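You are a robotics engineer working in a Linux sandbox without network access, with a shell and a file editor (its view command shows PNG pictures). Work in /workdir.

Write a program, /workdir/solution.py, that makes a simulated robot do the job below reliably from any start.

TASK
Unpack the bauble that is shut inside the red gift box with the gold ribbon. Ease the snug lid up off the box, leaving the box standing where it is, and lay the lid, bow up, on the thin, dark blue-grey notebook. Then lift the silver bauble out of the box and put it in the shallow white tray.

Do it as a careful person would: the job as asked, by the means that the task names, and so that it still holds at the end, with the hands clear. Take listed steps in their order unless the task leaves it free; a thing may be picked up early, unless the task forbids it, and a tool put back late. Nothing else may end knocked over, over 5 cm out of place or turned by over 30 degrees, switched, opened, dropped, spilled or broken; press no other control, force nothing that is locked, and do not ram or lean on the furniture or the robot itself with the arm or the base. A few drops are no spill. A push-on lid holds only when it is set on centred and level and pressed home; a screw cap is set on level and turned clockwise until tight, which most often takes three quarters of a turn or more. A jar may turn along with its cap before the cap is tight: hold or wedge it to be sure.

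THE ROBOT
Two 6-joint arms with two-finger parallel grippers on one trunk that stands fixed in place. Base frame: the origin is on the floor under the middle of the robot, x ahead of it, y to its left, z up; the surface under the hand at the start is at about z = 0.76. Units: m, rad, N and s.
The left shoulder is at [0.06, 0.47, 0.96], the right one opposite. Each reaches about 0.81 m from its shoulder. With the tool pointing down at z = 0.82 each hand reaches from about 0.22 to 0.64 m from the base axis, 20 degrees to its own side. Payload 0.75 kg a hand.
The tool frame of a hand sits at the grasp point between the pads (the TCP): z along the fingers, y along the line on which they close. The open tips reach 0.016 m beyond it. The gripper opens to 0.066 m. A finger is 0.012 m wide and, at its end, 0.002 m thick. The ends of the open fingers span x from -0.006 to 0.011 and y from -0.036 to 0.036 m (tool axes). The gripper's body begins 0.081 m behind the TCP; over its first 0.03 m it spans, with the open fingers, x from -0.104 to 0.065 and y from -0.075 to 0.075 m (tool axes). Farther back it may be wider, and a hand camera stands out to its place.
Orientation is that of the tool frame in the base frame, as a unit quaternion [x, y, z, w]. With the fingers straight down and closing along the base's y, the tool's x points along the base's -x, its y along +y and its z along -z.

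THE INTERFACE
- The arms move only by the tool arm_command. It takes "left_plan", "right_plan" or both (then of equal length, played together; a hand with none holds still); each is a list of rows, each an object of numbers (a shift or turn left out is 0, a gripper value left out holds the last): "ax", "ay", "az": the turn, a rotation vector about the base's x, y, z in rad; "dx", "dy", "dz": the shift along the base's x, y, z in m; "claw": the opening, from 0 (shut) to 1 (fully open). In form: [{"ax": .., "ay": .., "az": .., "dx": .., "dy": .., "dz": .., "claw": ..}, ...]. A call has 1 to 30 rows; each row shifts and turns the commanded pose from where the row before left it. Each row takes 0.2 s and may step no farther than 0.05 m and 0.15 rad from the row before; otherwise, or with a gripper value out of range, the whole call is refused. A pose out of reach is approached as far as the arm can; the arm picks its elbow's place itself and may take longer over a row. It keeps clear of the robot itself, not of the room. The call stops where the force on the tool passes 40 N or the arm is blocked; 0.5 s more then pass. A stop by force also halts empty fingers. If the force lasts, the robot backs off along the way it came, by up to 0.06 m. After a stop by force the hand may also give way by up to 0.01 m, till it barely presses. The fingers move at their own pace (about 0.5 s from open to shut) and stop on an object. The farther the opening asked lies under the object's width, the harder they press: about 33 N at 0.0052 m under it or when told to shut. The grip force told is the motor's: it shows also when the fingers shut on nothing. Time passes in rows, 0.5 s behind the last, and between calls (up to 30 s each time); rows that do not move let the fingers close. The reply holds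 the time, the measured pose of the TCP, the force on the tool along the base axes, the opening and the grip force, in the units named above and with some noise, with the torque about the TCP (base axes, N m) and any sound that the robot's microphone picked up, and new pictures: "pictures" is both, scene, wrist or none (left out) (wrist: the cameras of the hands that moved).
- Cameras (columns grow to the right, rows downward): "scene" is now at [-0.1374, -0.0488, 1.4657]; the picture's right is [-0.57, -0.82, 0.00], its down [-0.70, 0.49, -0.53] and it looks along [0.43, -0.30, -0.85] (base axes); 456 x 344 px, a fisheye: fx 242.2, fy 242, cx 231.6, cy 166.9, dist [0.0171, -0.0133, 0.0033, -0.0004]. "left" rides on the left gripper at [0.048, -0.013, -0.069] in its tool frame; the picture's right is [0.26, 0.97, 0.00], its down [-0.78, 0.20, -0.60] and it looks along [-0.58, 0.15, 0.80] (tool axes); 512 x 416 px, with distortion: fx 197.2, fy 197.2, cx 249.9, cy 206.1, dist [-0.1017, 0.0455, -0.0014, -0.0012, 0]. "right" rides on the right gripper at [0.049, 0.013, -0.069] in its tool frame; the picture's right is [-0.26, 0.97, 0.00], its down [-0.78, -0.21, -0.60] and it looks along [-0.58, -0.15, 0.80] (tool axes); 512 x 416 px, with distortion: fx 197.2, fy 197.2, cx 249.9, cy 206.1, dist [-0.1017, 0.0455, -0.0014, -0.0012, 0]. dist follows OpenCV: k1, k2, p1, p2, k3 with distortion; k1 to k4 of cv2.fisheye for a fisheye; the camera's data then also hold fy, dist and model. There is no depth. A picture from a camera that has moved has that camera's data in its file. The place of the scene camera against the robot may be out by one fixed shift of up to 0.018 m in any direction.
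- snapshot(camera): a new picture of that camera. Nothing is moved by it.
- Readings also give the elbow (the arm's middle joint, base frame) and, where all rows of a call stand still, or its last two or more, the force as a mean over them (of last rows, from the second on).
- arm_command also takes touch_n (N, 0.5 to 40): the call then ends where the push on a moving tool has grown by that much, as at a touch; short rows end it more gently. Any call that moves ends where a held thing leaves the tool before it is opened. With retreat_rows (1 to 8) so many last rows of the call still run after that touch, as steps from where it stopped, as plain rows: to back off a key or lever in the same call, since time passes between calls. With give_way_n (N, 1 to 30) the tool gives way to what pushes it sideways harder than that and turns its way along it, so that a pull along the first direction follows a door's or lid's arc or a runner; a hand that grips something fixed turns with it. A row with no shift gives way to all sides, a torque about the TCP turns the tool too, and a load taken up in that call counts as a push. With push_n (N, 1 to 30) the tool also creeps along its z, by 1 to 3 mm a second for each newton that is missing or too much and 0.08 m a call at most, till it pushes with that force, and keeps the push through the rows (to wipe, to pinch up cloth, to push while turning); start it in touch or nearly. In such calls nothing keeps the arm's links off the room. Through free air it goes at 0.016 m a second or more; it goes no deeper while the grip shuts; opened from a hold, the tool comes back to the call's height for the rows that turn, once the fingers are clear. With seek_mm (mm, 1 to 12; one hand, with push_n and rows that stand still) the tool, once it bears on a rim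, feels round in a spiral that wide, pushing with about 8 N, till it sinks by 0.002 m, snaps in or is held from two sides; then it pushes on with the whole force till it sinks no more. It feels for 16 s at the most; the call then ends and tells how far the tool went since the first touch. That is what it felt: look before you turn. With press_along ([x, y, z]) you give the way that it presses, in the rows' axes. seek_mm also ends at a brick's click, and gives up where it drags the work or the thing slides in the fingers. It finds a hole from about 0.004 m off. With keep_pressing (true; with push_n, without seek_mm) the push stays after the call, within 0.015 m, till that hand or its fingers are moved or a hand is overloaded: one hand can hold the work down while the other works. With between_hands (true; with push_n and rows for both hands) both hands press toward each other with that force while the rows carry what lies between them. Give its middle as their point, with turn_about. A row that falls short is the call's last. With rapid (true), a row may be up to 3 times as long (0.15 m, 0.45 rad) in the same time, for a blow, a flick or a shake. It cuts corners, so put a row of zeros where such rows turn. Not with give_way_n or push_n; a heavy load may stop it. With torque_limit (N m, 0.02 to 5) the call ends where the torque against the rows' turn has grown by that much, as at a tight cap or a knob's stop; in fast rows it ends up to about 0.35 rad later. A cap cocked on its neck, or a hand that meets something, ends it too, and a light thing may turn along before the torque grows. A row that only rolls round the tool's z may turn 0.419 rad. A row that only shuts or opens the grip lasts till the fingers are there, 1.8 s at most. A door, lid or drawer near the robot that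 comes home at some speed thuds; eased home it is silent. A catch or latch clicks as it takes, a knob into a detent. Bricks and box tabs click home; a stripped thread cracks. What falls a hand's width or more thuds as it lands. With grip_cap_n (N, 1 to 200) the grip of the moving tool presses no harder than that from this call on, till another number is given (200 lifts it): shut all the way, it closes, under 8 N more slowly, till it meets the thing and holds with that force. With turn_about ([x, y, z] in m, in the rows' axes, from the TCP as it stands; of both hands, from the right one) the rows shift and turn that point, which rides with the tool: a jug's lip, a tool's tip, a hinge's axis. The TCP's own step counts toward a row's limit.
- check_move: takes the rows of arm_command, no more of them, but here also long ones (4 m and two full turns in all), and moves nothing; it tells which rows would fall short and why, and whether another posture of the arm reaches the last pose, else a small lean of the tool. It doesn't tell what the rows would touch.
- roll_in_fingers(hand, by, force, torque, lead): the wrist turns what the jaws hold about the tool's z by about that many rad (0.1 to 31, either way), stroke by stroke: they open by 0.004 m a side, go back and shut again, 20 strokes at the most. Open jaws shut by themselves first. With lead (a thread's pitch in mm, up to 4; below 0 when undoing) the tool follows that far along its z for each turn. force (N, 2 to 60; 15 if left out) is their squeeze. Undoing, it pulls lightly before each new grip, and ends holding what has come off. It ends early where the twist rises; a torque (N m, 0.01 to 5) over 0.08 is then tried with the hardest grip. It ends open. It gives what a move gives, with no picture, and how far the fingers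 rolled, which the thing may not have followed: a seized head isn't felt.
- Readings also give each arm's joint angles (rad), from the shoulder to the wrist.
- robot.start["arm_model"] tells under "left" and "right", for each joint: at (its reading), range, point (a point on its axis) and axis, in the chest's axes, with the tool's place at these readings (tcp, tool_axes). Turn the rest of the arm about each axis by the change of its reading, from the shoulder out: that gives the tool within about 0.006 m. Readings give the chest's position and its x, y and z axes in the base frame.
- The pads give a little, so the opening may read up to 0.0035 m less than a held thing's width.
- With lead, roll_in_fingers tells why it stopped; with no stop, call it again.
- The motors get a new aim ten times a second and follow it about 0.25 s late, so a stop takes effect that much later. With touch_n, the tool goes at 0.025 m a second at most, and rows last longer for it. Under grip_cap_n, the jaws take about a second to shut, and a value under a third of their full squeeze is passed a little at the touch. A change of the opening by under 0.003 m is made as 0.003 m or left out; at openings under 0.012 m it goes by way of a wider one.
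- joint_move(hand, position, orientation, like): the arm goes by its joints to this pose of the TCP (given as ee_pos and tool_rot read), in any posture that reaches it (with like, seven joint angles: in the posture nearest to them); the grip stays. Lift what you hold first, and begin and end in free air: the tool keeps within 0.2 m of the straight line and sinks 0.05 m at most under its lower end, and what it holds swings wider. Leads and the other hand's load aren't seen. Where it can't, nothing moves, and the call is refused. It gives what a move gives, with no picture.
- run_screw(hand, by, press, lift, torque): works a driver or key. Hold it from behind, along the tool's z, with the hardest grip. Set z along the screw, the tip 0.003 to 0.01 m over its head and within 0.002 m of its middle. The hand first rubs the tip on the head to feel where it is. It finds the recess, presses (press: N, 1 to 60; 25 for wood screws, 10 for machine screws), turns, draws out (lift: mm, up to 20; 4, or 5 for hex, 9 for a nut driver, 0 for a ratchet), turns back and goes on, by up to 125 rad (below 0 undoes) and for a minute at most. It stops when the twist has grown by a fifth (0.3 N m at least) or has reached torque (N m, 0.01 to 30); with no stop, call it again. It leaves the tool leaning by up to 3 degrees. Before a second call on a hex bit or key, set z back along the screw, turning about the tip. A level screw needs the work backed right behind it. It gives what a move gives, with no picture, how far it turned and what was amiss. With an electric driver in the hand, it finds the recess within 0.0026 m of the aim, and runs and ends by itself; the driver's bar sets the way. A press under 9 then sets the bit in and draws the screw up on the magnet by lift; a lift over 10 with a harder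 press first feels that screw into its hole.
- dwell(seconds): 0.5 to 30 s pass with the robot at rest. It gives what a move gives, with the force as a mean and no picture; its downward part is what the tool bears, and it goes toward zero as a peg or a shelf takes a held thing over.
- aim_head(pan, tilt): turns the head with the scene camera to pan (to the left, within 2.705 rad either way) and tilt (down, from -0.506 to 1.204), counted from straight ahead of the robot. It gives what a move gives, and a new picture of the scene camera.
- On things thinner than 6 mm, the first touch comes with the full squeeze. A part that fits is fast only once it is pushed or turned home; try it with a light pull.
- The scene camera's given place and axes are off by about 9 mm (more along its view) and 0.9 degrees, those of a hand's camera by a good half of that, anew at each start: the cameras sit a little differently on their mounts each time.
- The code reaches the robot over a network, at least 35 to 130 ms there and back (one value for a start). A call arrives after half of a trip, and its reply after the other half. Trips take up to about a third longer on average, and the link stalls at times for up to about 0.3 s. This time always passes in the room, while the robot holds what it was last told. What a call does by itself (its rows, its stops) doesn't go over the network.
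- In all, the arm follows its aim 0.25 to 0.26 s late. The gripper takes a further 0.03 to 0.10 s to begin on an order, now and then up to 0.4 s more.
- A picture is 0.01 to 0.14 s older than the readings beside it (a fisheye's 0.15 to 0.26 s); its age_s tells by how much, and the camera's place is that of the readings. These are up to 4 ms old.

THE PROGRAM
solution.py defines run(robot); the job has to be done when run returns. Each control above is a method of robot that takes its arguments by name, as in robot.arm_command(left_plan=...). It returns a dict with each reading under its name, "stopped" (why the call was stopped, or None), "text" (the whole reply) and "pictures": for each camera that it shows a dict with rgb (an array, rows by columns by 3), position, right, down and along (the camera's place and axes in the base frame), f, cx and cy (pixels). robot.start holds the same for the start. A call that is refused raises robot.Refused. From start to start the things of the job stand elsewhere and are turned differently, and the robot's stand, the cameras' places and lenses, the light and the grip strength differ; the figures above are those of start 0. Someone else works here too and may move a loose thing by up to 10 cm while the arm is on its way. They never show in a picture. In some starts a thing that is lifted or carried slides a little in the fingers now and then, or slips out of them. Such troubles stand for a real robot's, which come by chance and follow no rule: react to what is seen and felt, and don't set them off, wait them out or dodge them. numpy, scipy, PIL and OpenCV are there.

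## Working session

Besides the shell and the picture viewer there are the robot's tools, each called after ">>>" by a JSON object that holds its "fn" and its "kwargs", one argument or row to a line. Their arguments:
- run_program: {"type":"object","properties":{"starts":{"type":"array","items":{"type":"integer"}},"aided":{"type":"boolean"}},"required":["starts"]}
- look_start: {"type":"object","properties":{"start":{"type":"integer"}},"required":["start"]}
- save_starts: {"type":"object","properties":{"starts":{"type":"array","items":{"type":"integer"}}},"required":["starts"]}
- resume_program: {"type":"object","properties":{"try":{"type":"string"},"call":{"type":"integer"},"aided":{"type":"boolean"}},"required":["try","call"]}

Start 0 reads:
t: 0.0
left_ee_pos: [0.2879, -0.0312, 1.0048]
left_tool_rot: [0.001, 1.0, 0.007, -0.003]
left_contact_force: [0.1, -1.5, 0.6]
left_torque: [0.08, 0.01, 0.02]
left_gripper_width: 0.066
left_grasp_force: 0.0
left_joint angles: [1.143, 0.927, 0.0, 0.262, 0.002, 1.97, 1.141]
left_elbow: [0.1739, 0.219, 1.093]
right_ee_pos: [0.3648, -0.4575, 1.0589]
right_tool_rot: [0.0, 1.0, -0.002, -0.004]
right_contact_force: [-0.1, 0.4, 0.1]
right_torque: [0.01, 0.01, -0.01]
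right_gripper_width: 0.066
right_grasp_force: 0.1
right_joint angles: [0.042, -0.173, 0.0, 1.768, -0.002, 1.557, 0.04]
right_elbow: [0.067, -0.4702, 1.266]
chest position: [-0.0, -0.0001, 0.96]
chest axes: [[1.0, 0.0, 0.0], [0.0, 1.0, 0.0], [0.0, 0.0, 1.0]]
head pan, tilt: [-0.611, 1.014]
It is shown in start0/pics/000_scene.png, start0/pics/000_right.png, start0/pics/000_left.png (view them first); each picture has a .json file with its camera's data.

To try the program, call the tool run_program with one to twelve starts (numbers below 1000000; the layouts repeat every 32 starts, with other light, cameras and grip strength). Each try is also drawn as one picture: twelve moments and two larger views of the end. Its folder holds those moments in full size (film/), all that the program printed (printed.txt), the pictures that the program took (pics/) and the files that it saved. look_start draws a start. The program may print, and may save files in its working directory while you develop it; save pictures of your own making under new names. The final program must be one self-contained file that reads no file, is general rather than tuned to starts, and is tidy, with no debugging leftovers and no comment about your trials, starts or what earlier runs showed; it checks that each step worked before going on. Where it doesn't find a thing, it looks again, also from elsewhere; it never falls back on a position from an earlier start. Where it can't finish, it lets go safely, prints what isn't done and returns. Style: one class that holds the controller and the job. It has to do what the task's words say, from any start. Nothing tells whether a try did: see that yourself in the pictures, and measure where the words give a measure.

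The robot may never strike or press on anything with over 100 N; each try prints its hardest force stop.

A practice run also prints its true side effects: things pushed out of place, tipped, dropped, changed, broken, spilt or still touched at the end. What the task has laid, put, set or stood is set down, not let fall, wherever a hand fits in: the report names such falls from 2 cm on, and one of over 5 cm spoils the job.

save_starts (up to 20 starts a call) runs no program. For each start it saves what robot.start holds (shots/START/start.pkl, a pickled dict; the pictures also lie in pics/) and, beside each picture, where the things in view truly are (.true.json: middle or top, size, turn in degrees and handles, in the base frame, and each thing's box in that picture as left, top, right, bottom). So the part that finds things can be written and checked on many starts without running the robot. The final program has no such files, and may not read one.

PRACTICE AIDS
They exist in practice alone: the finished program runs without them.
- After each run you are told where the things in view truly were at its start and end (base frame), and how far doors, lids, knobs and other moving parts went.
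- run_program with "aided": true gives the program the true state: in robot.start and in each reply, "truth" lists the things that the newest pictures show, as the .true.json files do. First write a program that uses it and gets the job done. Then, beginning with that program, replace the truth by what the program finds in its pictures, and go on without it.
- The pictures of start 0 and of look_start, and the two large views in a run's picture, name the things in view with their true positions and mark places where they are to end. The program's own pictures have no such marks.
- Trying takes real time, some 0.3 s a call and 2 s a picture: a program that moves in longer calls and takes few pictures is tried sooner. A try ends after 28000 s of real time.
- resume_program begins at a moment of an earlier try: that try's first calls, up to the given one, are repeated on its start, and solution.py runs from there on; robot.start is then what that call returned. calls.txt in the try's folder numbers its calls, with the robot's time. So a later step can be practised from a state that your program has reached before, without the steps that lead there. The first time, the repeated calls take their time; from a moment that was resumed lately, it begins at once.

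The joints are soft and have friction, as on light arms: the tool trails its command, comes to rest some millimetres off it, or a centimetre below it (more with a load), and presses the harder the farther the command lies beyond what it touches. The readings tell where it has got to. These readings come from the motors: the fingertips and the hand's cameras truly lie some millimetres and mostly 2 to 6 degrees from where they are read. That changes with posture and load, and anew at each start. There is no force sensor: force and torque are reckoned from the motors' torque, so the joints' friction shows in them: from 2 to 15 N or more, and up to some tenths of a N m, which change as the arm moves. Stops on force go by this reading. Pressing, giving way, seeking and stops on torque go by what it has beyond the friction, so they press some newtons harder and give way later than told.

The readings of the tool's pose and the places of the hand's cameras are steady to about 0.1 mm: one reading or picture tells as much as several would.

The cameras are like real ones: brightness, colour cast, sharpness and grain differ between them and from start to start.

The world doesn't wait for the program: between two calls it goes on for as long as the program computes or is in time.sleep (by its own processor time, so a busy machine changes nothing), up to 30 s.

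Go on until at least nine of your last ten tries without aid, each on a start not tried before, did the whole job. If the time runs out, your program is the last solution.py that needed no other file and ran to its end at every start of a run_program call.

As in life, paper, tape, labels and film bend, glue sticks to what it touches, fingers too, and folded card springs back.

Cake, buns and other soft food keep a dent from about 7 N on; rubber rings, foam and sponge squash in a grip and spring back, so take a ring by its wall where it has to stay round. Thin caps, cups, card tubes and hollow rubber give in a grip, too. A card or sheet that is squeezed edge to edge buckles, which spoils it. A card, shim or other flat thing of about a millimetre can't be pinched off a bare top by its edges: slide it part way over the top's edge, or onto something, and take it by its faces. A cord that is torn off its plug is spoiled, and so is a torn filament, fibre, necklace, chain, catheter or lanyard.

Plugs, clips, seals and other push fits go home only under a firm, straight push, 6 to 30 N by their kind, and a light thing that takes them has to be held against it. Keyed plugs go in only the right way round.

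```bash
cd /workdir; ls -laR . | head -50; cat start0/pics/*.json; nproc; free -g; python3 -c "import cv2, numpy, scipy; print(cv2.__version__, numpy.__version__, scipy.__version__)"
```

```text
.:
total 16
drwxr-xr-x  4 agent agent 4096 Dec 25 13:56 .
drwxr-xr-x 22 root  root  4096 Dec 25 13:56 ..
drwxr-xr-x  2 agent agent 4096 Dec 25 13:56 pics
drwxr-xr-x  3 agent agent 4096 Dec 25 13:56 start0

./pics:
total 8
drwxr-xr-x 2 agent agent 4096 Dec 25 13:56 .
drwxr-xr-x 4 agent agent 4096 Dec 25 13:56 ..

./start0:
total 12
drwxr-xr-x 3 agent agent 4096 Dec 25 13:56 .
drwxr-xr-x 4 agent agent 4096 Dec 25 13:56 ..
drwxr-xr-x 2 agent agent 4096 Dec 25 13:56 pics

./start0/pics:
total 876
drwxr-xr-x 2 agent agent   4096 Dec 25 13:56 .
drwxr-xr-x 3 agent agent   4096 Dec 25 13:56 ..
-rw-r--r-- 1 agent agent    279 Jan  1  1970 000_left.json
-rw-r--r-- 1 agent agent 286742 Jan  1  1970 000_left.png
-rw-r--r-- 1 agent agent    281 Jan  1  1970 000_right.json
-rw-r--r-- 1 agent agent 322672 Jan  1  1970 000_right.png
-rw-r--r-- 1 agent agent    278 Jan  1  1970 000_scene.json
-rw-r--r-- 1 agent agent 260152 Jan  1  1970 000_scene.png
{"position": [0.2402, -0.0442, 1.0732], "right": [-0.2554, 0.9667, 0.0173], "down": [0.7805, 0.1956, 0.5938], "along": [0.5707, 0.1652, -0.8044], "f": 197.2, "cx": 249.9, "cy": 206.1, "fy": 197.2, "dist": [-0.1017, 0.0455, -0.0014, -0.0012, 0], "model": "radial", "age_s": 0.047}{"position": [0.3175, -0.4455, 1.1268], "right": [0.2537, 0.9673, -0.0037], "down": [0.7817, -0.2028, 0.5897], "along": [0.5696, -0.1525, -0.8076], "f": 197.2, "cx": 249.9, "cy": 206.1, "fy": 197.2, "dist": [-0.1017, 0.0455, -0.0014, -0.0012, 0], "model": "radial", "age_s": 0.033}{"position": [-0.1374, -0.0488, 1.4657], "right": [-0.5739, -0.8189, 0.0], "down": [-0.6953, 0.4873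, -0.5283], "along": [0.4326, -0.3032, -0.8491], "f": 242.2, "cx": 231.6, "cy": 166.9, "fy": 242.0, "dist": [0.0171, -0.0133, 0.0033, -0.0004], "model": "fisheye", "age_s": 0.203}2
               total        used        free      shared  buff/cache   available
Mem:               3           0           3           0           0           3
Swap:              0           0           0
4.12.0 2.3.5 1.16.1
```

View /workdir/start0/pics/000_scene.png

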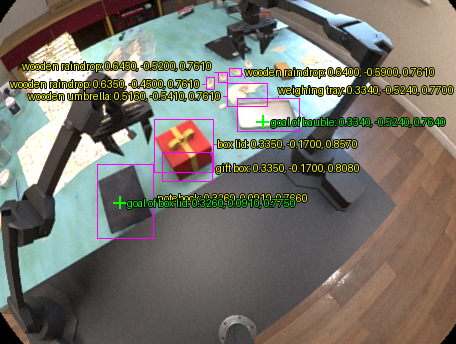

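View /workdir/start0/pics/000_right.png

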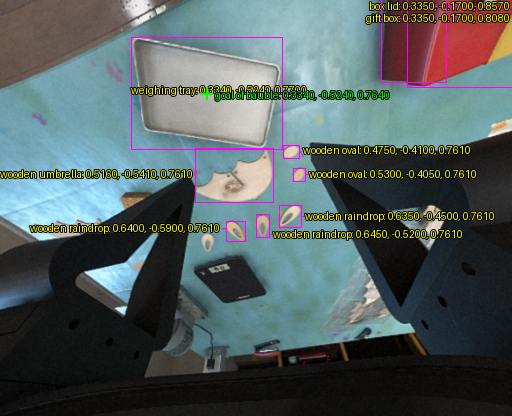

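View /workdir/start0/pics/000_left.png

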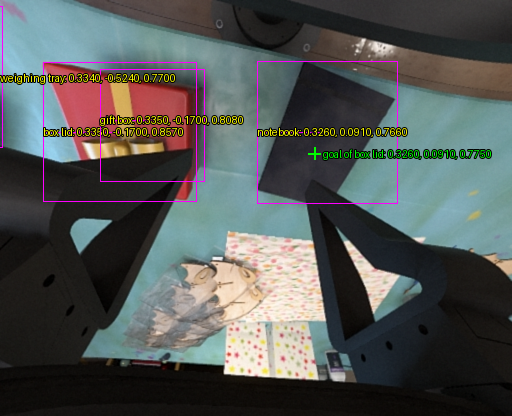

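>>> {"fn": "save_starts", "kwargs": {
  "starts": [0,1,2,3,4,5,6,7,8,9,10,11,12,13,14,15]
}}

```text
shots/0: start.pkl, pics/000_scene.true.json, pics/000_right.true.json, pics/000_left.true.json
shots/1: start.pkl, pics/000_scene.true.json, pics/000_right.true.json, pics/000_left.true.json
shots/2: start.pkl, pics/000_scene.true.json, pics/000_right.true.json, pics/000_left.true.json
shots/3: start.pkl, pics/000_scene.true.json, pics/000_right.true.json, pics/000_left.true.json
shots/4: start.pkl, pics/000_scene.true.json, pics/000_right.true.json, pics/000_left.true.json
shots/5: start.pkl, pics/000_scene.true.json, pics/000_right.true.json, pics/000_left.true.json
shots/6: start.pkl, pics/000_scene.true.json, pics/000_right.true.json, pics/000_left.true.json
shots/7: start.pkl, pics/000_scene.true.json, pics/000_right.true.json, pics/000_left.true.json
shots/8: start.pkl, pics/000_scene.true.json, pics/000_right.true.json, pics/000_left.true.json
shots/9: start.pkl, pics/000_scene.true.json, pics/000_right.true.json, pics/000_left.true.json
shots/10: start.pkl, pics/000_scene.true.json, pics/000_right.true.json, pics/000_left.true.json
shots/11: start.pkl, pics/000_scene.true.json, pics/000_right.true.json, pics/000_left.true.json
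shots/12: start.pkl, pics/000_scene.true.json, pics/000_right.true.json, pics/000_left.true.json
shots/13: start.pkl, pics/000_scene.true.json, pics/000_right.true.json, pics/000_left.true.json
shots/14: start.pkl, pics/000_scene.true.json, pics/000_right.true.json, pics/000_left.true.json
shots/15: start.pkl, pics/000_scene.true.json, pics/000_right.true.json, pics/000_left.true.json
```

```bash
cd /workdir; ls -R shots/0; cat shots/0/pics/000_scene.true.json; echo; python3 -c "
import pickle
d=pickle.load(open('shots/0/start.pkl','rb'))
for k,v in d.items():
    if k=='pictures':
        for c,p in v.items():
            print(c,{kk:(vv if kk!='rgb' else vv.shape) for kk,vv in p.items()})
    else: print(k,repr(v))
"
```

```text
shots/0:
pics
start.pkl

shots/0/pics:
000_left.json
000_left.png
000_left.true.json
000_right.json
000_right.png
000_right.true.json
000_scene.json
000_scene.png
000_scene.true.json
{"time_s": 0.0, "things": [{"name": "box lid", "centre": [0.335, -0.17, 0.857], "size": [0.139, 0.139, 0.052], "yaw": -90.0, "tilt": 0, "foot_top_z": [0.831, 0.883], "box": [154, 119, 213, 172]}, {"name": "notebook", "centre": [0.326, 0.091, 0.766], "size": [0.21, 0.148, 0.012], "yaw": 173.0, "tilt": 0, "foot_top_z": [0.76, 0.772], "box": [97, 164, 153, 238]}, {"name": "weighing tray", "top": [0.334, -0.524, 0.764], "size": [0.219, 0.129], "yaw": 62.0}, {"name": "gift box", "centre": [0.335, -0.17, 0.808], "size": [0.131, 0.131, 0.097], "yaw": -90.0, "tilt": 0, "foot_top_z": [0.76, 0.857], "box": [162, 152, 212, 181]}, {"name": "weighing tray", "centre": [0.334, -0.524, 0.77], "size": [0.225, 0.135, 0.02], "yaw": 62.0, "tilt": 0, "foot_top_z": [0.76, 0.78], "box": [237, 98, 299, 131]}, {"name": "wooden oval", "centre": [0.475, -0.41, 0.761], "size": [0.033, 0.022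, 0.003], "yaw": -80.0, "tilt": 0, "foot_top_z": [0.76, 0.763]}, {"name": "wooden umbrella", "centre": [0.516, -0.541, 0.761], "size": [0.191, 0.107, 0.003], "yaw": -82.0, "tilt": 0, "foot_top_z": [0.76, 0.763], "box": [227, 83, 267, 106]}, {"name": "wooden oval", "centre": [0.53, -0.405, 0.761], "size": [0.033, 0.022, 0.003], "yaw": -40.0, "tilt": 0, "foot_top_z": [0.76, 0.763]}, {"name": "wooden raindrop", "centre": [0.635, -0.45, 0.761], "size": [0.075, 0.034, 0.003], "yaw": -50.0, "tilt": 0, "foot_top_z": [0.76, 0.763], "box": [206, 77, 214, 89]}, {"name": "wooden raindrop", "centre": [0.645, -0.52, 0.761], "size": [0.075, 0.034, 0.003], "yaw": -15.0, "tilt": 0, "foot_top_z": [0.76, 0.763], "box": [218, 72, 227, 82]}, {"name": "wooden raindrop", "centre": [0.64, -0.59, 0.761], "size": [0.075, 0.034, 0.003], "yaw": 10.0, "tilt": 0, "foot_top_z": [0.76, 0.763], "box": [229, 68, 241, 76]}]}
stopped None
text 't: 0.0\nleft_ee_pos: [0.2879, -0.0312, 1.0048]\nleft_tool_rot: [0.001, 1.0, 0.007, -0.003]\nleft_contact_force: [0.1, -1.5, 0.6]\nleft_torque: [0.08, 0.01, 0.02]\nleft_gripper_width: 0.066\nleft_grasp_force: 0.0\nleft_joint angles: [1.143, 0.927, 0.0, 0.262, 0.002, 1.97, 1.141]\nleft_elbow: [0.1739, 0.219, 1.093]\nright_ee_pos: [0.3648, -0.4575, 1.0589]\nright_tool_rot: [0.0, 1.0, -0.002, -0.004]\nright_contact_force: [-0.1, 0.4, 0.1]\nright_torque: [0.01, 0.01, -0.01]\nright_gripper_width: 0.066\nright_grasp_force: 0.1\nright_joint angles: [0.042, -0.173, 0.0, 1.768, -0.002, 1.557, 0.04]\nright_elbow: [0.067, -0.4702, 1.266]\nchest position: [-0.0, -0.0001, 0.96]\nchest axes: [[1.0, 0.0, 0.0], [0.0, 1.0, 0.0], [0.0, 0.0, 1.0]]\nhead pan, tilt: [-0.611, 1.014]'
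t 0.0
left_ee_pos [0.2879, -0.0312, 1.0048]
left_tool_rot [0.001, 1.0, 0.007, -0.003]
left_contact_force [0.1, -1.5, 0.6]
left_torque [0.08, 0.01, 0.02]
left_gripper_width 0.066
left_grasp_force 0.0
left_joint angles [1.143, 0.927, 0.0, 0.262, 0.002, 1.97, 1.141]
left_elbow [0.1739, 0.219, 1.093]
right_ee_pos [0.3648, -0.4575, 1.0589]
right_tool_rot [0.0, 1.0, -0.002, -0.004]
right_contact_force [-0.1, 0.4, 0.1]
right_torque [0.01, 0.01, -0.01]
right_gripper_width 0.066
right_grasp_force 0.1
right_joint angles [0.042, -0.173, 0.0, 1.768, -0.002, 1.557, 0.04]
right_elbow [0.067, -0.4702, 1.266]
chest position [-0.0, -0.0001, 0.96]
chest axes [[1.0, 0.0, 0.0], [0.0, 1.0, 0.0], [0.0, 0.0, 1.0]]
head pan, tilt [-0.611, 1.014]
scene {'position': array([-0.1374, -0.0488,  1.4657]), 'right': array([-0.5739, -0.8189,  0.    ]), 'down': array([-0.6953,  0.4873, -0.5283]), 'along': array([ 0.4326, -0.3032, -0.8491]), 'f': 242.2, 'cx': 231.6, 'cy': 166.9, 'fy': 242.0, 'dist': array([ 0.0171, -0.0133,  0.0033, -0.0004]), 'model': 'fisheye', 'age_s': 0.203, 'rgb': (344, 456, 3)}
right {'position': array([ 0.3175, -0.4455,  1.1268]), 'right': array([ 0.2537,  0.9673, -0.0037]), 'down': array([ 0.7817, -0.2028,  0.5897]), 'along': array([ 0.5696, -0.1525, -0.8076]), 'f': 197.2, 'cx': 249.9, 'cy': 206.1, 'fy': 197.2, 'dist': array([-0.1017,  0.0455, -0.0014, -0.0012,  0.    ]), 'model': 'radial', 'age_s': 0.033, 'rgb': (416, 512, 3)}
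left {'position': array([ 0.2402, -0.0442,  1.0732]), 'right': array([-0.2554,  0.9667,  0.0173]), 'down': array([0.7805, 0.1956, 0.5938]), 'along': array([ 0.5707,  0.1652, -0.8044]), 'f': 197.2, 'cx': 249.9, 'cy': 206.1, 'fy': 197.2, 'dist': array([-0.1017,  0.0455, -0.0014, -0.0012,  0.    ]), 'model': 'radial', 'age_s': 0.047, 'rgb': (416, 512, 3)}
arm_model {'left': {'at': [1.14354, 0.92642, 0.0, 0.2611, 0.0014, 1.97065, 1.14092], 'range': [[-3.05433, 3.05433], [-1.81514, 1.22173], [0.0, 0.0], [0.03491, 3.10669], [-3.05433, 3.05433], [-1.8326, 2.19911], [-3.05433, 3.05433]], 'point': [[0.06, 0.47, -0.0481], [0.06, 0.47, 0.0], [0.06, 0.47, 0.0], [0.1742, 0.2192, 0.1326], [0.2511, 0.0504, 0.2074], [0.2895, -0.0341, 0.2448], [0.2887, -0.0325, 0.14]], 'axis': [[0.0, 0.0, -1.0], [0.9101, 0.4144, 0.0], [0.0, 0.0, 0.0], [0.9101, 0.4144, 0.0], [-0.3844, 0.8441, -0.3739], [0.9103, 0.414, -0.0013], [0.008, -0.0145, 0.9999]], 'slides': [False, False, False, False, False, False, False], 'tcp': [0.288, -0.0312, 0.045], 'tool_axes': [[-1.0, 0.0023, 0.0072], [0.0024, 0.9999, 0.0145], [-0.0072, 0.0145, -0.9999]]}, 'right': {'at': [0.04259, -0.17314, 0.0, 1.76749, -0.00227, 1.55701, 0.04084], 'range': [[-3.05433, 3.05433], [-1.81514, 1.22173], [0.0, 0.0], [0.03491, 3.10669], [-3.05433, 3.05433], [-1.8326, 2.19911], [-3.05433, 3.05433]], 'point': [[0.06, -0.47, -0.048], [0.06, -0.47, 0.0], [0.06, -0.47, 0.0], [0.067, -0.4697, 0.3058], [0.2667, -0.4612, 0.301], [0.3666, -0.4569, 0.2987], [0.3656, -0.4572, 0.1939]], 'axis': [[0.0, 0.0, 1.0], [-0.0425, 0.9991, 0.0], [0.0, 0.0, 0.0], [-0.0425, 0.9991, 0.0], [0.9988, 0.0425, -0.0236], [-0.0426, 0.9991, -0.0023], [-0.0098, -0.0027, -0.9999]], 'slides': [False, False, False, False, False, False, False], 'tcp': [0.3647, -0.4575, 0.099], 'tool_axes':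 [[-1.0, -0.0009, 0.009], [-0.0009, 1.0, -0.0027], [-0.009, -0.0027, -1.0]]}}
```

>>> {"fn": "save_starts", "kwargs": {
  "starts": [16,17,18,19,20,21,22,23,24,25,26,27,28,29,30,31]
}}

```text
shots/16: start.pkl, pics/000_scene.true.json, pics/000_right.true.json, pics/000_left.true.json
shots/17: start.pkl, pics/000_scene.true.json, pics/000_right.true.json, pics/000_left.true.json
shots/18: start.pkl, pics/000_scene.true.json, pics/000_right.true.json, pics/000_left.true.json
shots/19: start.pkl, pics/000_scene.true.json, pics/000_right.true.json, pics/000_left.true.json
shots/20: start.pkl, pics/000_scene.true.json, pics/000_right.true.json, pics/000_left.true.json
shots/21: start.pkl, pics/000_scene.true.json, pics/000_right.true.json, pics/000_left.true.json
shots/22: start.pkl, pics/000_scene.true.json, pics/000_right.true.json, pics/000_left.true.json
shots/23: start.pkl, pics/000_scene.true.json, pics/000_right.true.json, pics/000_left.true.json
shots/24: start.pkl, pics/000_scene.true.json, pics/000_right.true.json, pics/000_left.true.json
shots/25: start.pkl, pics/000_scene.true.json, pics/000_right.true.json, pics/000_left.true.json
shots/26: start.pkl, pics/000_scene.true.json, pics/000_right.true.json, pics/000_left.true.json
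shots/27: start.pkl, pics/000_scene.true.json, pics/000_right.true.json, pics/000_left.true.json
shots/28: start.pkl, pics/000_scene.true.json, pics/000_right.true.json, pics/000_left.true.json
shots/29: start.pkl, pics/000_scene.true.json, pics/000_right.true.json, pics/000_left.true.json
shots/30: start.pkl, pics/000_scene.true.json, pics/000_right.true.json, pics/000_left.true.json
shots/31: start.pkl, pics/000_scene.true.json, pics/000_right.true.json, pics/000_left.true.json
```

```bash
cd /workdir; cat > tab.py <<'E'
import json,pickle,glob,os
for s in range(32):
    if not os.path.exists(f'shots/{s}/start.pkl'): continue
    d=pickle.load(open(f'shots/{s}/start.pkl','rb'))
    th={}
    for c in ('scene','left','right'):
        for t in json.load(open(f'shots/{s}/pics/000_{c}.true.json'))['things']:
            if 'centre' in t: th[t['name']]=t
    print(s,'L',d['left_ee_pos'],'R',d['right_ee_pos'],d['head pan, tilt'],d['pictures']['scene']['position'])
    for n in th:
        if n.startswith('wooden'): continue
        t=th[n]; print('    ',n,t['centre'],t['size'],t['yaw'],t['foot_top_z'])
E
python3 tab.py
```

```text
0 L [0.2879, -0.0312, 1.0048] R [0.3648, -0.4575, 1.0589] [-0.611, 1.014] [-0.1374 -0.0488  1.4657]
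     box lid [0.335, -0.17, 0.857] [0.139, 0.139, 0.052] -90.0 [0.831, 0.883]
     notebook [0.326, 0.091, 0.766] [0.21, 0.148, 0.012] 173.0 [0.76, 0.772]
     gift box [0.335, -0.17, 0.808] [0.131, 0.131, 0.097] -90.0 [0.76, 0.857]
     weighing tray [0.334, -0.524, 0.77] [0.225, 0.135, 0.02] 62.0 [0.76, 0.78]
1 L [0.2706, 0.1047, 1.0714] R [0.3019, -0.185, 1.1096] [-0.253, 1.201] [-0.1421 -0.0168  1.4515]
     box lid [0.38, -0.028, 0.857] [0.139, 0.139, 0.052] -90.0 [0.831, 0.883]
     notebook [0.352, 0.243, 0.766] [0.21, 0.148, 0.012] -47.0 [0.76, 0.772]
     gift box [0.38, -0.028, 0.808] [0.131, 0.131, 0.097] -90.0 [0.76, 0.857]
     weighing tray [0.349, -0.375, 0.77] [0.225, 0.135, 0.02] -159.0 [0.76, 0.78]
2 L [0.2863, 0.0474, 1.0533] R [0.3477, -0.2333, 1.0865] [0.22, 1.201] [-0.1416  0.0146  1.4515]
     box lid [0.41, -0.07, 0.857] [0.139, 0.139, 0.052] -90.0 [0.831, 0.883]
     notebook [0.321, 0.17, 0.766] [0.21, 0.148, 0.012] 118.0 [0.76, 0.772]
     gift box [0.41, -0.07, 0.808] [0.131, 0.131, 0.097] -90.0 [0.76, 0.857]
     weighing tray [0.345, -0.394, 0.77] [0.225, 0.135, 0.02] 180.0 [0.76, 0.78]
3 L [0.3348, 0.1151, 1.0079] R [0.3148, -0.1629, 1.0707] [-0.279, 1.112] [-0.134  -0.0209  1.4578]
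     box lid [0.38, -0.03, 0.857] [0.139, 0.139, 0.052] -90.0 [0.831, 0.883]
     notebook [0.33, 0.217, 0.766] [0.21, 0.148, 0.012] 52.0 [0.76, 0.772]
     gift box [0.38, -0.03, 0.808] [0.131, 0.131, 0.097] -90.0 [0.76, 0.857]
     weighing tray [0.328, -0.348, 0.77] [0.225, 0.135, 0.02] -111.0 [0.76, 0.78]
4 L [0.2818, 0.0695, 1.0444] R [0.3746, -0.3055, 1.0913] [0.162, 0.787] [-0.1054  0.0166  1.4871]
     box lid [0.315, -0.07, 0.857] [0.139, 0.139, 0.052] -90.0 [0.831, 0.883]
     notebook [0.345, 0.234, 0.766] [0.21, 0.148, 0.012] -11.0 [0.76, 0.772]
     gift box [0.315, -0.07, 0.808] [0.131, 0.131, 0.097] -90.0 [0.76, 0.857]
     weighing tray [0.342, -0.437, 0.77] [0.225, 0.135, 0.02] -91.0 [0.76, 0.78]
5 L [0.3118, 0.1688, 1.0833] R [0.2631, -0.1207, 1.0686] [-0.33, 1.002] [-0.1255 -0.0279  1.4667]
     box lid [0.48, -0.008, 0.857] [0.139, 0.139, 0.052] -90.0 [0.831, 0.883]
     notebook [0.382, 0.199, 0.766] [0.21, 0.148, 0.012] 77.0 [0.76, 0.772]
     weighing tray [0.398, -0.229, 0.77] [0.225, 0.135, 0.02] 76.0 [0.76, 0.78]
     gift box [0.48, -0.008, 0.808] [0.131, 0.131, 0.097] -90.0 [0.76, 0.857]
6 L [0.2719, 0.102, 1.0761] R [0.3137, -0.1647, 1.0745] [-0.213, 1.183] [-0.1398 -0.0145  1.4526]
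     box lid [0.316, -0.07, 0.857] [0.139, 0.139, 0.052] -90.0 [0.831, 0.883]
     notebook [0.322, 0.193, 0.766] [0.21, 0.148, 0.012] 135.0 [0.76, 0.772]
     gift box [0.316, -0.07, 0.808] [0.131, 0.131, 0.097] -90.0 [0.76, 0.857]
     weighing tray [0.332, -0.287, 0.77] [0.225, 0.135, 0.02] 79.0 [0.76, 0.78]
7 L [0.2808, 0.0722, 1.063] R [0.2976, -0.1914, 1.1019] [-0.169, 0.883] [-0.1124 -0.0161  1.4775]
     box lid [0.349, -0.07, 0.857] [0.139, 0.139, 0.052] -90.0 [0.831, 0.883]
     notebook [0.387, 0.165, 0.766] [0.21, 0.148, 0.012] 84.0 [0.76, 0.772]
     gift box [0.349, -0.07, 0.808] [0.131, 0.131, 0.097] -90.0 [0.76, 0.857]
     weighing tray [0.369, -0.331, 0.77] [0.225, 0.135, 0.02] 104.0 [0.76, 0.78]
8 L [0.2774, 0.0858, 1.0795] R [0.3313, -0.1253, 1.0078] [-0.312, 1.051] [-0.1293 -0.0251  1.4626]
     box lid [0.48, -0.025, 0.857] [0.139, 0.139, 0.052] -90.0 [0.831, 0.883]
     notebook [0.397, 0.181, 0.766] [0.21, 0.148, 0.012] -176.0 [0.76, 0.772]
     gift box [0.48, -0.025, 0.808] [0.131, 0.131, 0.097] -90.0 [0.76, 0.857]
     weighing tray [0.44, -0.246, 0.77] [0.225, 0.135, 0.02] -119.0 [0.76, 0.78]
9 L [0.3536, 0.0189, 1.0059] R [0.3135, -0.3671, 1.0458] [-0.6, 0.841] [-0.1251 -0.0561  1.4817]
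     box lid [0.351, -0.17, 0.857] [0.139, 0.139, 0.052] -90.0 [0.831, 0.883]
     notebook [0.324, 0.16, 0.766] [0.21, 0.148, 0.012] -81.0 [0.76, 0.772]
     gift box [0.351, -0.17, 0.808] [0.131, 0.131, 0.097] -90.0 [0.76, 0.857]
     weighing tray [0.308, -0.393, 0.77] [0.225, 0.135, 0.02] 87.0 [0.76, 0.78]
     craft kit in cellophane [0.77, -0.073, 0.785] [0.168, 0.33, 0.036] -120.0 [0.764, 0.805]
10 L [0.2811, 0.0709, 1.0642] R [0.3031, -0.184, 1.0789] [0.169, 0.962] [-0.1186  0.0151  1.4703]
     box lid [0.38, -0.077, 0.857] [0.139, 0.139, 0.052] -90.0 [0.831, 0.883]
     notebook [0.35, 0.177, 0.766] [0.21, 0.148, 0.012] 46.0 [0.76, 0.772]
     gift box [0.38, -0.077, 0.808] [0.131, 0.131, 0.097] -90.0 [0.76, 0.857]
     weighing tray [0.354, -0.283, 0.77] [0.225, 0.135, 0.02] -110.0 [0.76, 0.78]
11 L [0.3504, 0.0509, 1.0065] R [0.3557, -0.2203, 1.0568] [0.023, 1.201] [-0.1399  0.0015  1.4515]
     box lid [0.38, -0.072, 0.857] [0.139, 0.139, 0.052] -90.0 [0.831, 0.883]
     notebook [0.373, 0.156, 0.766] [0.21, 0.148, 0.012] 103.0 [0.76, 0.772]
     gift box [0.38, -0.072, 0.808] [0.131, 0.131, 0.097] -90.0 [0.76, 0.857]
     weighing tray [0.354, -0.333, 0.77] [0.225, 0.135, 0.02] 27.0 [0.76, 0.78]
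     craft kit in cellophane [0.77, -0.023, 0.785] [0.168, 0.33, 0.036] -120.0 [0.764, 0.805]
12 L [0.3793, 0.1774, 1.0084] R [0.3282, -0.1331, 1.0452] [-0.199, 1.0] [-0.1224 -0.017   1.4668]
     box lid [0.38, -0.008, 0.857] [0.139, 0.139, 0.052] -90.0 [0.831, 0.883]
     notebook [0.366, 0.283, 0.766] [0.21, 0.148, 0.012] -178.0 [0.76, 0.772]
     gift box [0.38, -0.008, 0.808] [0.131, 0.131, 0.097] -90.0 [0.76, 0.857]
     weighing tray [0.399, -0.286, 0.77] [0.225, 0.135, 0.02] -87.0 [0.76, 0.78]
     craft kit in cellophane [0.77, 0.027, 0.785] [0.168, 0.33, 0.036] -120.0 [0.764, 0.805]
13 L [0.3467, 0.0711, 1.0072] R [0.3798, -0.308, 1.038] [0.094, 1.201] [-0.1403  0.0063  1.4514]
     box lid [0.38, -0.12, 0.857] [0.139, 0.139, 0.052] -90.0 [0.831, 0.883]
     notebook [0.318, 0.203, 0.766] [0.21, 0.148, 0.012] -88.0 [0.76, 0.772]
     weighing tray [0.34, -0.325, 0.77] [0.225, 0.135, 0.02] -102.0 [0.76, 0.78]
     gift box [0.38, -0.12, 0.808] [0.131, 0.131, 0.097] -90.0 [0.76, 0.857]
14 L [0.3519, 0.0432, 1.0351] R [0.3324, -0.2543, 1.098] [-0.288, 0.695] [-0.1027 -0.0309  1.497 ]
     box lid [0.327, -0.12, 0.857] [0.139, 0.139, 0.052] -90.0 [0.831, 0.883]
     notebook [0.355, 0.106, 0.766] [0.21, 0.148, 0.012] -132.0 [0.76, 0.772]
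     gift box [0.327, -0.12, 0.808] [0.131, 0.131, 0.097] -90.0 [0.76, 0.857]
     weighing tray [0.344, -0.398, 0.77] [0.225, 0.135, 0.02] 90.0 [0.76, 0.78]
15 L [0.2859, 0.0492, 1.0477] R [0.2975, -0.192, 1.1349] [-0.326, 1.201] [-0.1435 -0.0215  1.4515]
     box lid [0.414, -0.07, 0.857] [0.139, 0.139, 0.052] -90.0 [0.831, 0.883]
     notebook [0.353, 0.17, 0.766] [0.21, 0.148, 0.012] -164.0 [0.76, 0.772]
     gift box [0.414, -0.07, 0.808] [0.131, 0.131, 0.097] -90.0 [0.76, 0.857]
     weighing tray [0.372, -0.337, 0.77] [0.225, 0.135, 0.02] 156.0 [0.76, 0.78]
16 L [0.3503, 0.0511, 1.0065] R [0.3163, -0.3317, 1.04] [0.206, 1.035] [-0.1255  0.017   1.4639]
     box lid [0.43, -0.145, 0.857] [0.139, 0.139, 0.052] -90.0 [0.831, 0.883]
     notebook [0.377, 0.156, 0.766] [0.21, 0.148, 0.012] 75.0 [0.76, 0.772]
     gift box [0.43, -0.145, 0.808] [0.131, 0.131, 0.097] -90.0 [0.76, 0.857]
     weighing tray [0.358, -0.44, 0.77] [0.225, 0.135, 0.02] -176.0 [0.76, 0.78]
17 L [0.3689, 0.1965, 1.038] R [0.328, -0.1338, 1.0451] [0.22, 0.726] [-0.1027  0.0234  1.4934]
     box lid [0.38, -0.012, 0.857] [0.139, 0.139, 0.052] -90.0 [0.831, 0.883]
     notebook [0.343, 0.334, 0.766] [0.21, 0.148, 0.012] -88.0 [0.76, 0.772]
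     gift box [0.38, -0.012, 0.808] [0.131, 0.131, 0.097] -90.0 [0.76, 0.857]
     weighing tray [0.31, -0.27, 0.77] [0.225, 0.135, 0.02] -133.0 [0.76, 0.78]
18 L [0.2637, 0.1207, 1.0734] R [0.3436, -0.085, 1.0068] [-0.342, 1.133] [-0.1373 -0.0249  1.4563]
     box lid [0.38, 0.005, 0.857] [0.139, 0.139, 0.052] -90.0 [0.831, 0.883]
     notebook [0.353, 0.35, 0.766] [0.21, 0.148, 0.012] 162.0 [0.76, 0.772]
     gift box [0.38, 0.005, 0.808] [0.131, 0.131, 0.097] -90.0 [0.76, 0.857]
     weighing tray [0.293, -0.302, 0.77] [0.225, 0.135, 0.02] -87.0 [0.76, 0.78]
19 L [0.3409, 0.0969, 1.007] R [0.3601, -0.2131, 1.0584] [0.166, 0.806] [-0.1067  0.0169  1.4851]
     box lid [0.413, -0.07, 0.857] [0.139, 0.139, 0.052] -90.0 [0.831, 0.883]
     notebook [0.347, 0.229, 0.766] [0.21, 0.148, 0.012] -73.0 [0.76, 0.772]
     gift box [0.413, -0.07, 0.808] [0.131, 0.131, 0.097] -90.0 [0.76, 0.857]
     weighing tray [0.428, -0.219, 0.77] [0.225, 0.135, 0.02] 1.0 [0.76, 0.78]
20 L [0.3282, 0.1326, 1.0078] R [0.3053, -0.18, 1.0851] [0.098, 0.71] [-0.0996  0.0105  1.4951]
     box lid [0.53, -0.024, 0.857] [0.139, 0.139, 0.052] -90.0 [0.831, 0.883]
     notebook [0.419, 0.173, 0.766] [0.21, 0.148, 0.012] -85.0 [0.76, 0.772]
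     gift box [0.53, -0.024, 0.808] [0.131, 0.131, 0.097] -90.0 [0.76, 0.857]
     weighing tray [0.454, -0.264, 0.77] [0.225, 0.135, 0.02] -109.0 [0.76, 0.78]
21 L [0.3278, 0.1345, 1.0082] R [0.368, -0.1988, 1.0438] [0.023, 1.103] [-0.1303  0.0019  1.4584]
     box lid [0.38, -0.038, 0.857] [0.139, 0.139, 0.052] -90.0 [0.831, 0.883]
     notebook [0.327, 0.26, 0.766] [0.21, 0.148, 0.012] 42.0 [0.76, 0.772]
     gift box [0.38, -0.038, 0.808] [0.131, 0.131, 0.097] -90.0 [0.76, 0.857]
     weighing tray [0.306, -0.347, 0.77] [0.225, 0.135, 0.02] -91.0 [0.76, 0.78]
22 L [0.3479, 0.0658, 1.0068] R [0.3953, -0.3434, 1.0679] [-0.038, 1.124] [-0.1324 -0.0029  1.4568]
     box lid [0.38, -0.106, 0.857] [0.139, 0.139, 0.052] -90.0 [0.831, 0.883]
     notebook [0.339, 0.111, 0.766] [0.21, 0.148, 0.012] -170.0 [0.76, 0.772]
     gift box [0.38, -0.106, 0.808] [0.131, 0.131, 0.097] -90.0 [0.76, 0.857]
     weighing tray [0.344, -0.374, 0.77] [0.225, 0.135, 0.02] 17.0 [0.76, 0.78]
     craft kit in cellophane [0.77, 0.027, 0.785] [0.168, 0.33, 0.036] -120.0 [0.764, 0.805]
23 L [0.3168, 0.1588, 1.0773] R [0.329, -0.1306, 1.0087] [0.162, 0.576] [-0.0936  0.0186  1.5103]
     box lid [0.38, -0.001, 0.857] [0.139, 0.139, 0.052] -90.0 [0.831, 0.883]
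     notebook [0.35, 0.382, 0.766] [0.21, 0.148, 0.012] 139.0 [0.76, 0.772]
     gift box [0.38, -0.001, 0.808] [0.131, 0.131, 0.097] -90.0 [0.76, 0.857]
     weighing tray [0.31, -0.347, 0.77] [0.225, 0.135, 0.02] -89.0 [0.76, 0.78]
24 L [0.3484, 0.0618, 1.0067] R [0.3767, -0.3207, 1.0983] [-0.63, 1.201] [-0.1529 -0.0396  1.4515]
     box lid [0.43, -0.125, 0.857] [0.139, 0.139, 0.052] -90.0 [0.831, 0.883]
     notebook [0.345, 0.099, 0.766] [0.21, 0.148, 0.012] -8.0 [0.76, 0.772]
     gift box [0.43, -0.125, 0.808] [0.131, 0.131, 0.097] -90.0 [0.76, 0.857]
     weighing tray [0.367, -0.346, 0.77] [0.225, 0.135, 0.02] -69.0 [0.76, 0.78]
25 L [0.2796, 0.0773, 1.056] R [0.3192, -0.1537, 1.0631] [0.007, 0.649] [-9.570e-02  8.000e-04  1.502e+00]
     box lid [0.38, -0.02, 0.857] [0.139, 0.139, 0.052] -90.0 [0.831, 0.883]
     notebook [0.393, 0.187, 0.766] [0.21, 0.148, 0.012] 91.0 [0.76, 0.772]
     gift box [0.38, -0.02, 0.808] [0.131, 0.131, 0.097] -90.0 [0.76, 0.857]
     weighing tray [0.334, -0.298, 0.77] [0.225, 0.135, 0.02] -86.0 [0.76, 0.78]
26 L [0.3481, 0.0642, 1.0057] R [0.3611, -0.2111, 1.0534] [-0.456, 0.696] [-0.1095 -0.0478  1.4966]
     box lid [0.323, -0.07, 0.857] [0.139, 0.139, 0.052] -90.0 [0.831, 0.883]
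     notebook [0.366, 0.166, 0.766] [0.21, 0.148, 0.012] 172.0 [0.76, 0.772]
     gift box [0.323, -0.07, 0.808] [0.131, 0.131, 0.097] -90.0 [0.76, 0.857]
     weighing tray [0.302, -0.337, 0.77] [0.225, 0.135, 0.02] 89.0 [0.76, 0.78]
     craft kit in cellophane [0.77, 0.027, 0.785] [0.168, 0.33, 0.036] -120.0 [0.764, 0.805]
27 L [0.2649, 0.1194, 1.0753] R [0.2672, -0.1123, 1.0729] [-0.347, 0.991] [-0.1251 -0.0296  1.4677]
     box lid [0.38, -0.03, 0.857] [0.139, 0.139, 0.052] -90.0 [0.831, 0.883]
     notebook [0.344, 0.306, 0.766] [0.21, 0.148, 0.012] 79.0 [0.76, 0.772]
     gift box [0.38, -0.03, 0.808] [0.131, 0.131, 0.097] -90.0 [0.76, 0.857]
     weighing tray [0.323, -0.242, 0.77] [0.225, 0.135, 0.02] -160.0 [0.76, 0.78]
28 L [0.2646, 0.1187, 1.0688] R [0.334, -0.117, 1.0075] [0.375, 0.897] [-0.1187  0.0349  1.4763]
     box lid [0.38, 0.017, 0.857] [0.139, 0.139, 0.052] -90.0 [0.831, 0.883]
     notebook [0.338, 0.183, 0.766] [0.21, 0.148, 0.012] -176.0 [0.76, 0.772]
     gift box [0.38, 0.017, 0.808] [0.131, 0.131, 0.097] -90.0 [0.76, 0.857]
     weighing tray [0.363, -0.209, 0.77] [0.225, 0.135, 0.02] 34.0 [0.76, 0.78]
29 L [0.2891, 0.0251, 1.0529] R [0.4258, -0.3646, 1.0386] [0.061, 0.806] [-0.1056  0.0063  1.4851]
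     box lid [0.38, -0.106, 0.857] [0.139, 0.139, 0.052] -90.0 [0.831, 0.883]
     notebook [0.345, 0.146, 0.766] [0.21, 0.148, 0.012] 68.0 [0.76, 0.772]
     weighing tray [0.359, -0.42, 0.77] [0.225, 0.135, 0.02] -54.0 [0.76, 0.78]
     gift box [0.38, -0.106, 0.808] [0.131, 0.131, 0.097] -90.0 [0.76, 0.857]
30 L [0.3507, 0.0517, 1.0058] R [0.2994, -0.1894, 1.0857] [-0.456, 0.777] [-0.1139 -0.0456  1.4882]
     box lid [0.38, -0.036, 0.857] [0.139, 0.139, 0.052] -90.0 [0.831, 0.883]
     notebook [0.331, 0.169, 0.766] [0.21, 0.148, 0.012] -24.0 [0.76, 0.772]
     gift box [0.38, -0.036, 0.808] [0.131, 0.131, 0.097] -90.0 [0.76, 0.857]
     weighing tray [0.339, -0.398, 0.77] [0.225, 0.135, 0.02] 102.0 [0.76, 0.78]
     craft kit in cellophane [0.77, 0.027, 0.785] [0.168, 0.33, 0.036] -120.0 [0.764, 0.805]
31 L [0.3957, 0.4701, 1.0361] R [0.328, -0.438, 1.0885] [-0.265, 0.766] [-0.1063 -0.0274  1.4893]
     box lid [0.321, -0.17, 0.857] [0.139, 0.139, 0.052] -90.0 [0.831, 0.883]
     notebook [0.4, 0.111, 0.766] [0.21, 0.148, 0.012] 91.0 [0.76, 0.772]
     weighing tray [0.292, -0.484, 0.77] [0.225, 0.135, 0.02] -90.0 [0.76, 0.78]
     art brush [0.61, 0.545, 0.765] [0.225, 0.009, 0.01] 2.0 [0.76, 0.77]
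     gift box [0.321, -0.17, 0.808] [0.131, 0.131, 0.097] -90.0 [0.76, 0.857]
```

```bash
cd /workdir; cat > mont.py <<'E'
import sys,cv2,numpy as np
def mont(files,cols,out,scale=1.0,labels=None):
    ims=[cv2.imread(f) if isinstance(f,str) else f for f in files]
    if scale!=1: ims=[cv2.resize(i,None,fx=scale,fy=scale,interpolation=cv2.INTER_CUBIC if scale>1 else cv2.INTER_AREA) for i in ims]
    h=max(i.shape[0] for i in ims); w=max(i.shape[1] for i in ims)
    rows=(len(ims)+cols-1)//cols
    M=np.zeros((rows*h,cols*w,3),np.uint8)
    for k,i in enumerate(ims):
        i=i.copy()
        lab=labels[k] if labels else (files[k][-28:] if isinstance(files[k],str) else '')
        cv2.putText(i,lab,(3,14),cv2.FONT_HERSHEY_SIMPLEX,0.45,(0,255,255),1)
        M[(k//cols)*h:(k//cols)*h+i.shape[0],(k%cols)*w:(k%cols)*w+i.shape[1]]=i
    cv2.imwrite(out,M)
if __name__=='__main__':
    mont(sys.argv[4:],int(sys.argv[2]),sys.argv[1],float(sys.argv[3]))
E
mkdir -p v; python3 mont.py v/a.png 4 1 $(for i in $(seq 0 11); do echo shots/$i/pics/000_scene.png; done); python3 mont.py v/b.png 3 1.2 $(for i in 0 1 2 ; do echo shots/$i/pics/000_left.png shots/$i/pics/000_right.png; done)
```

```text
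(no output)
```

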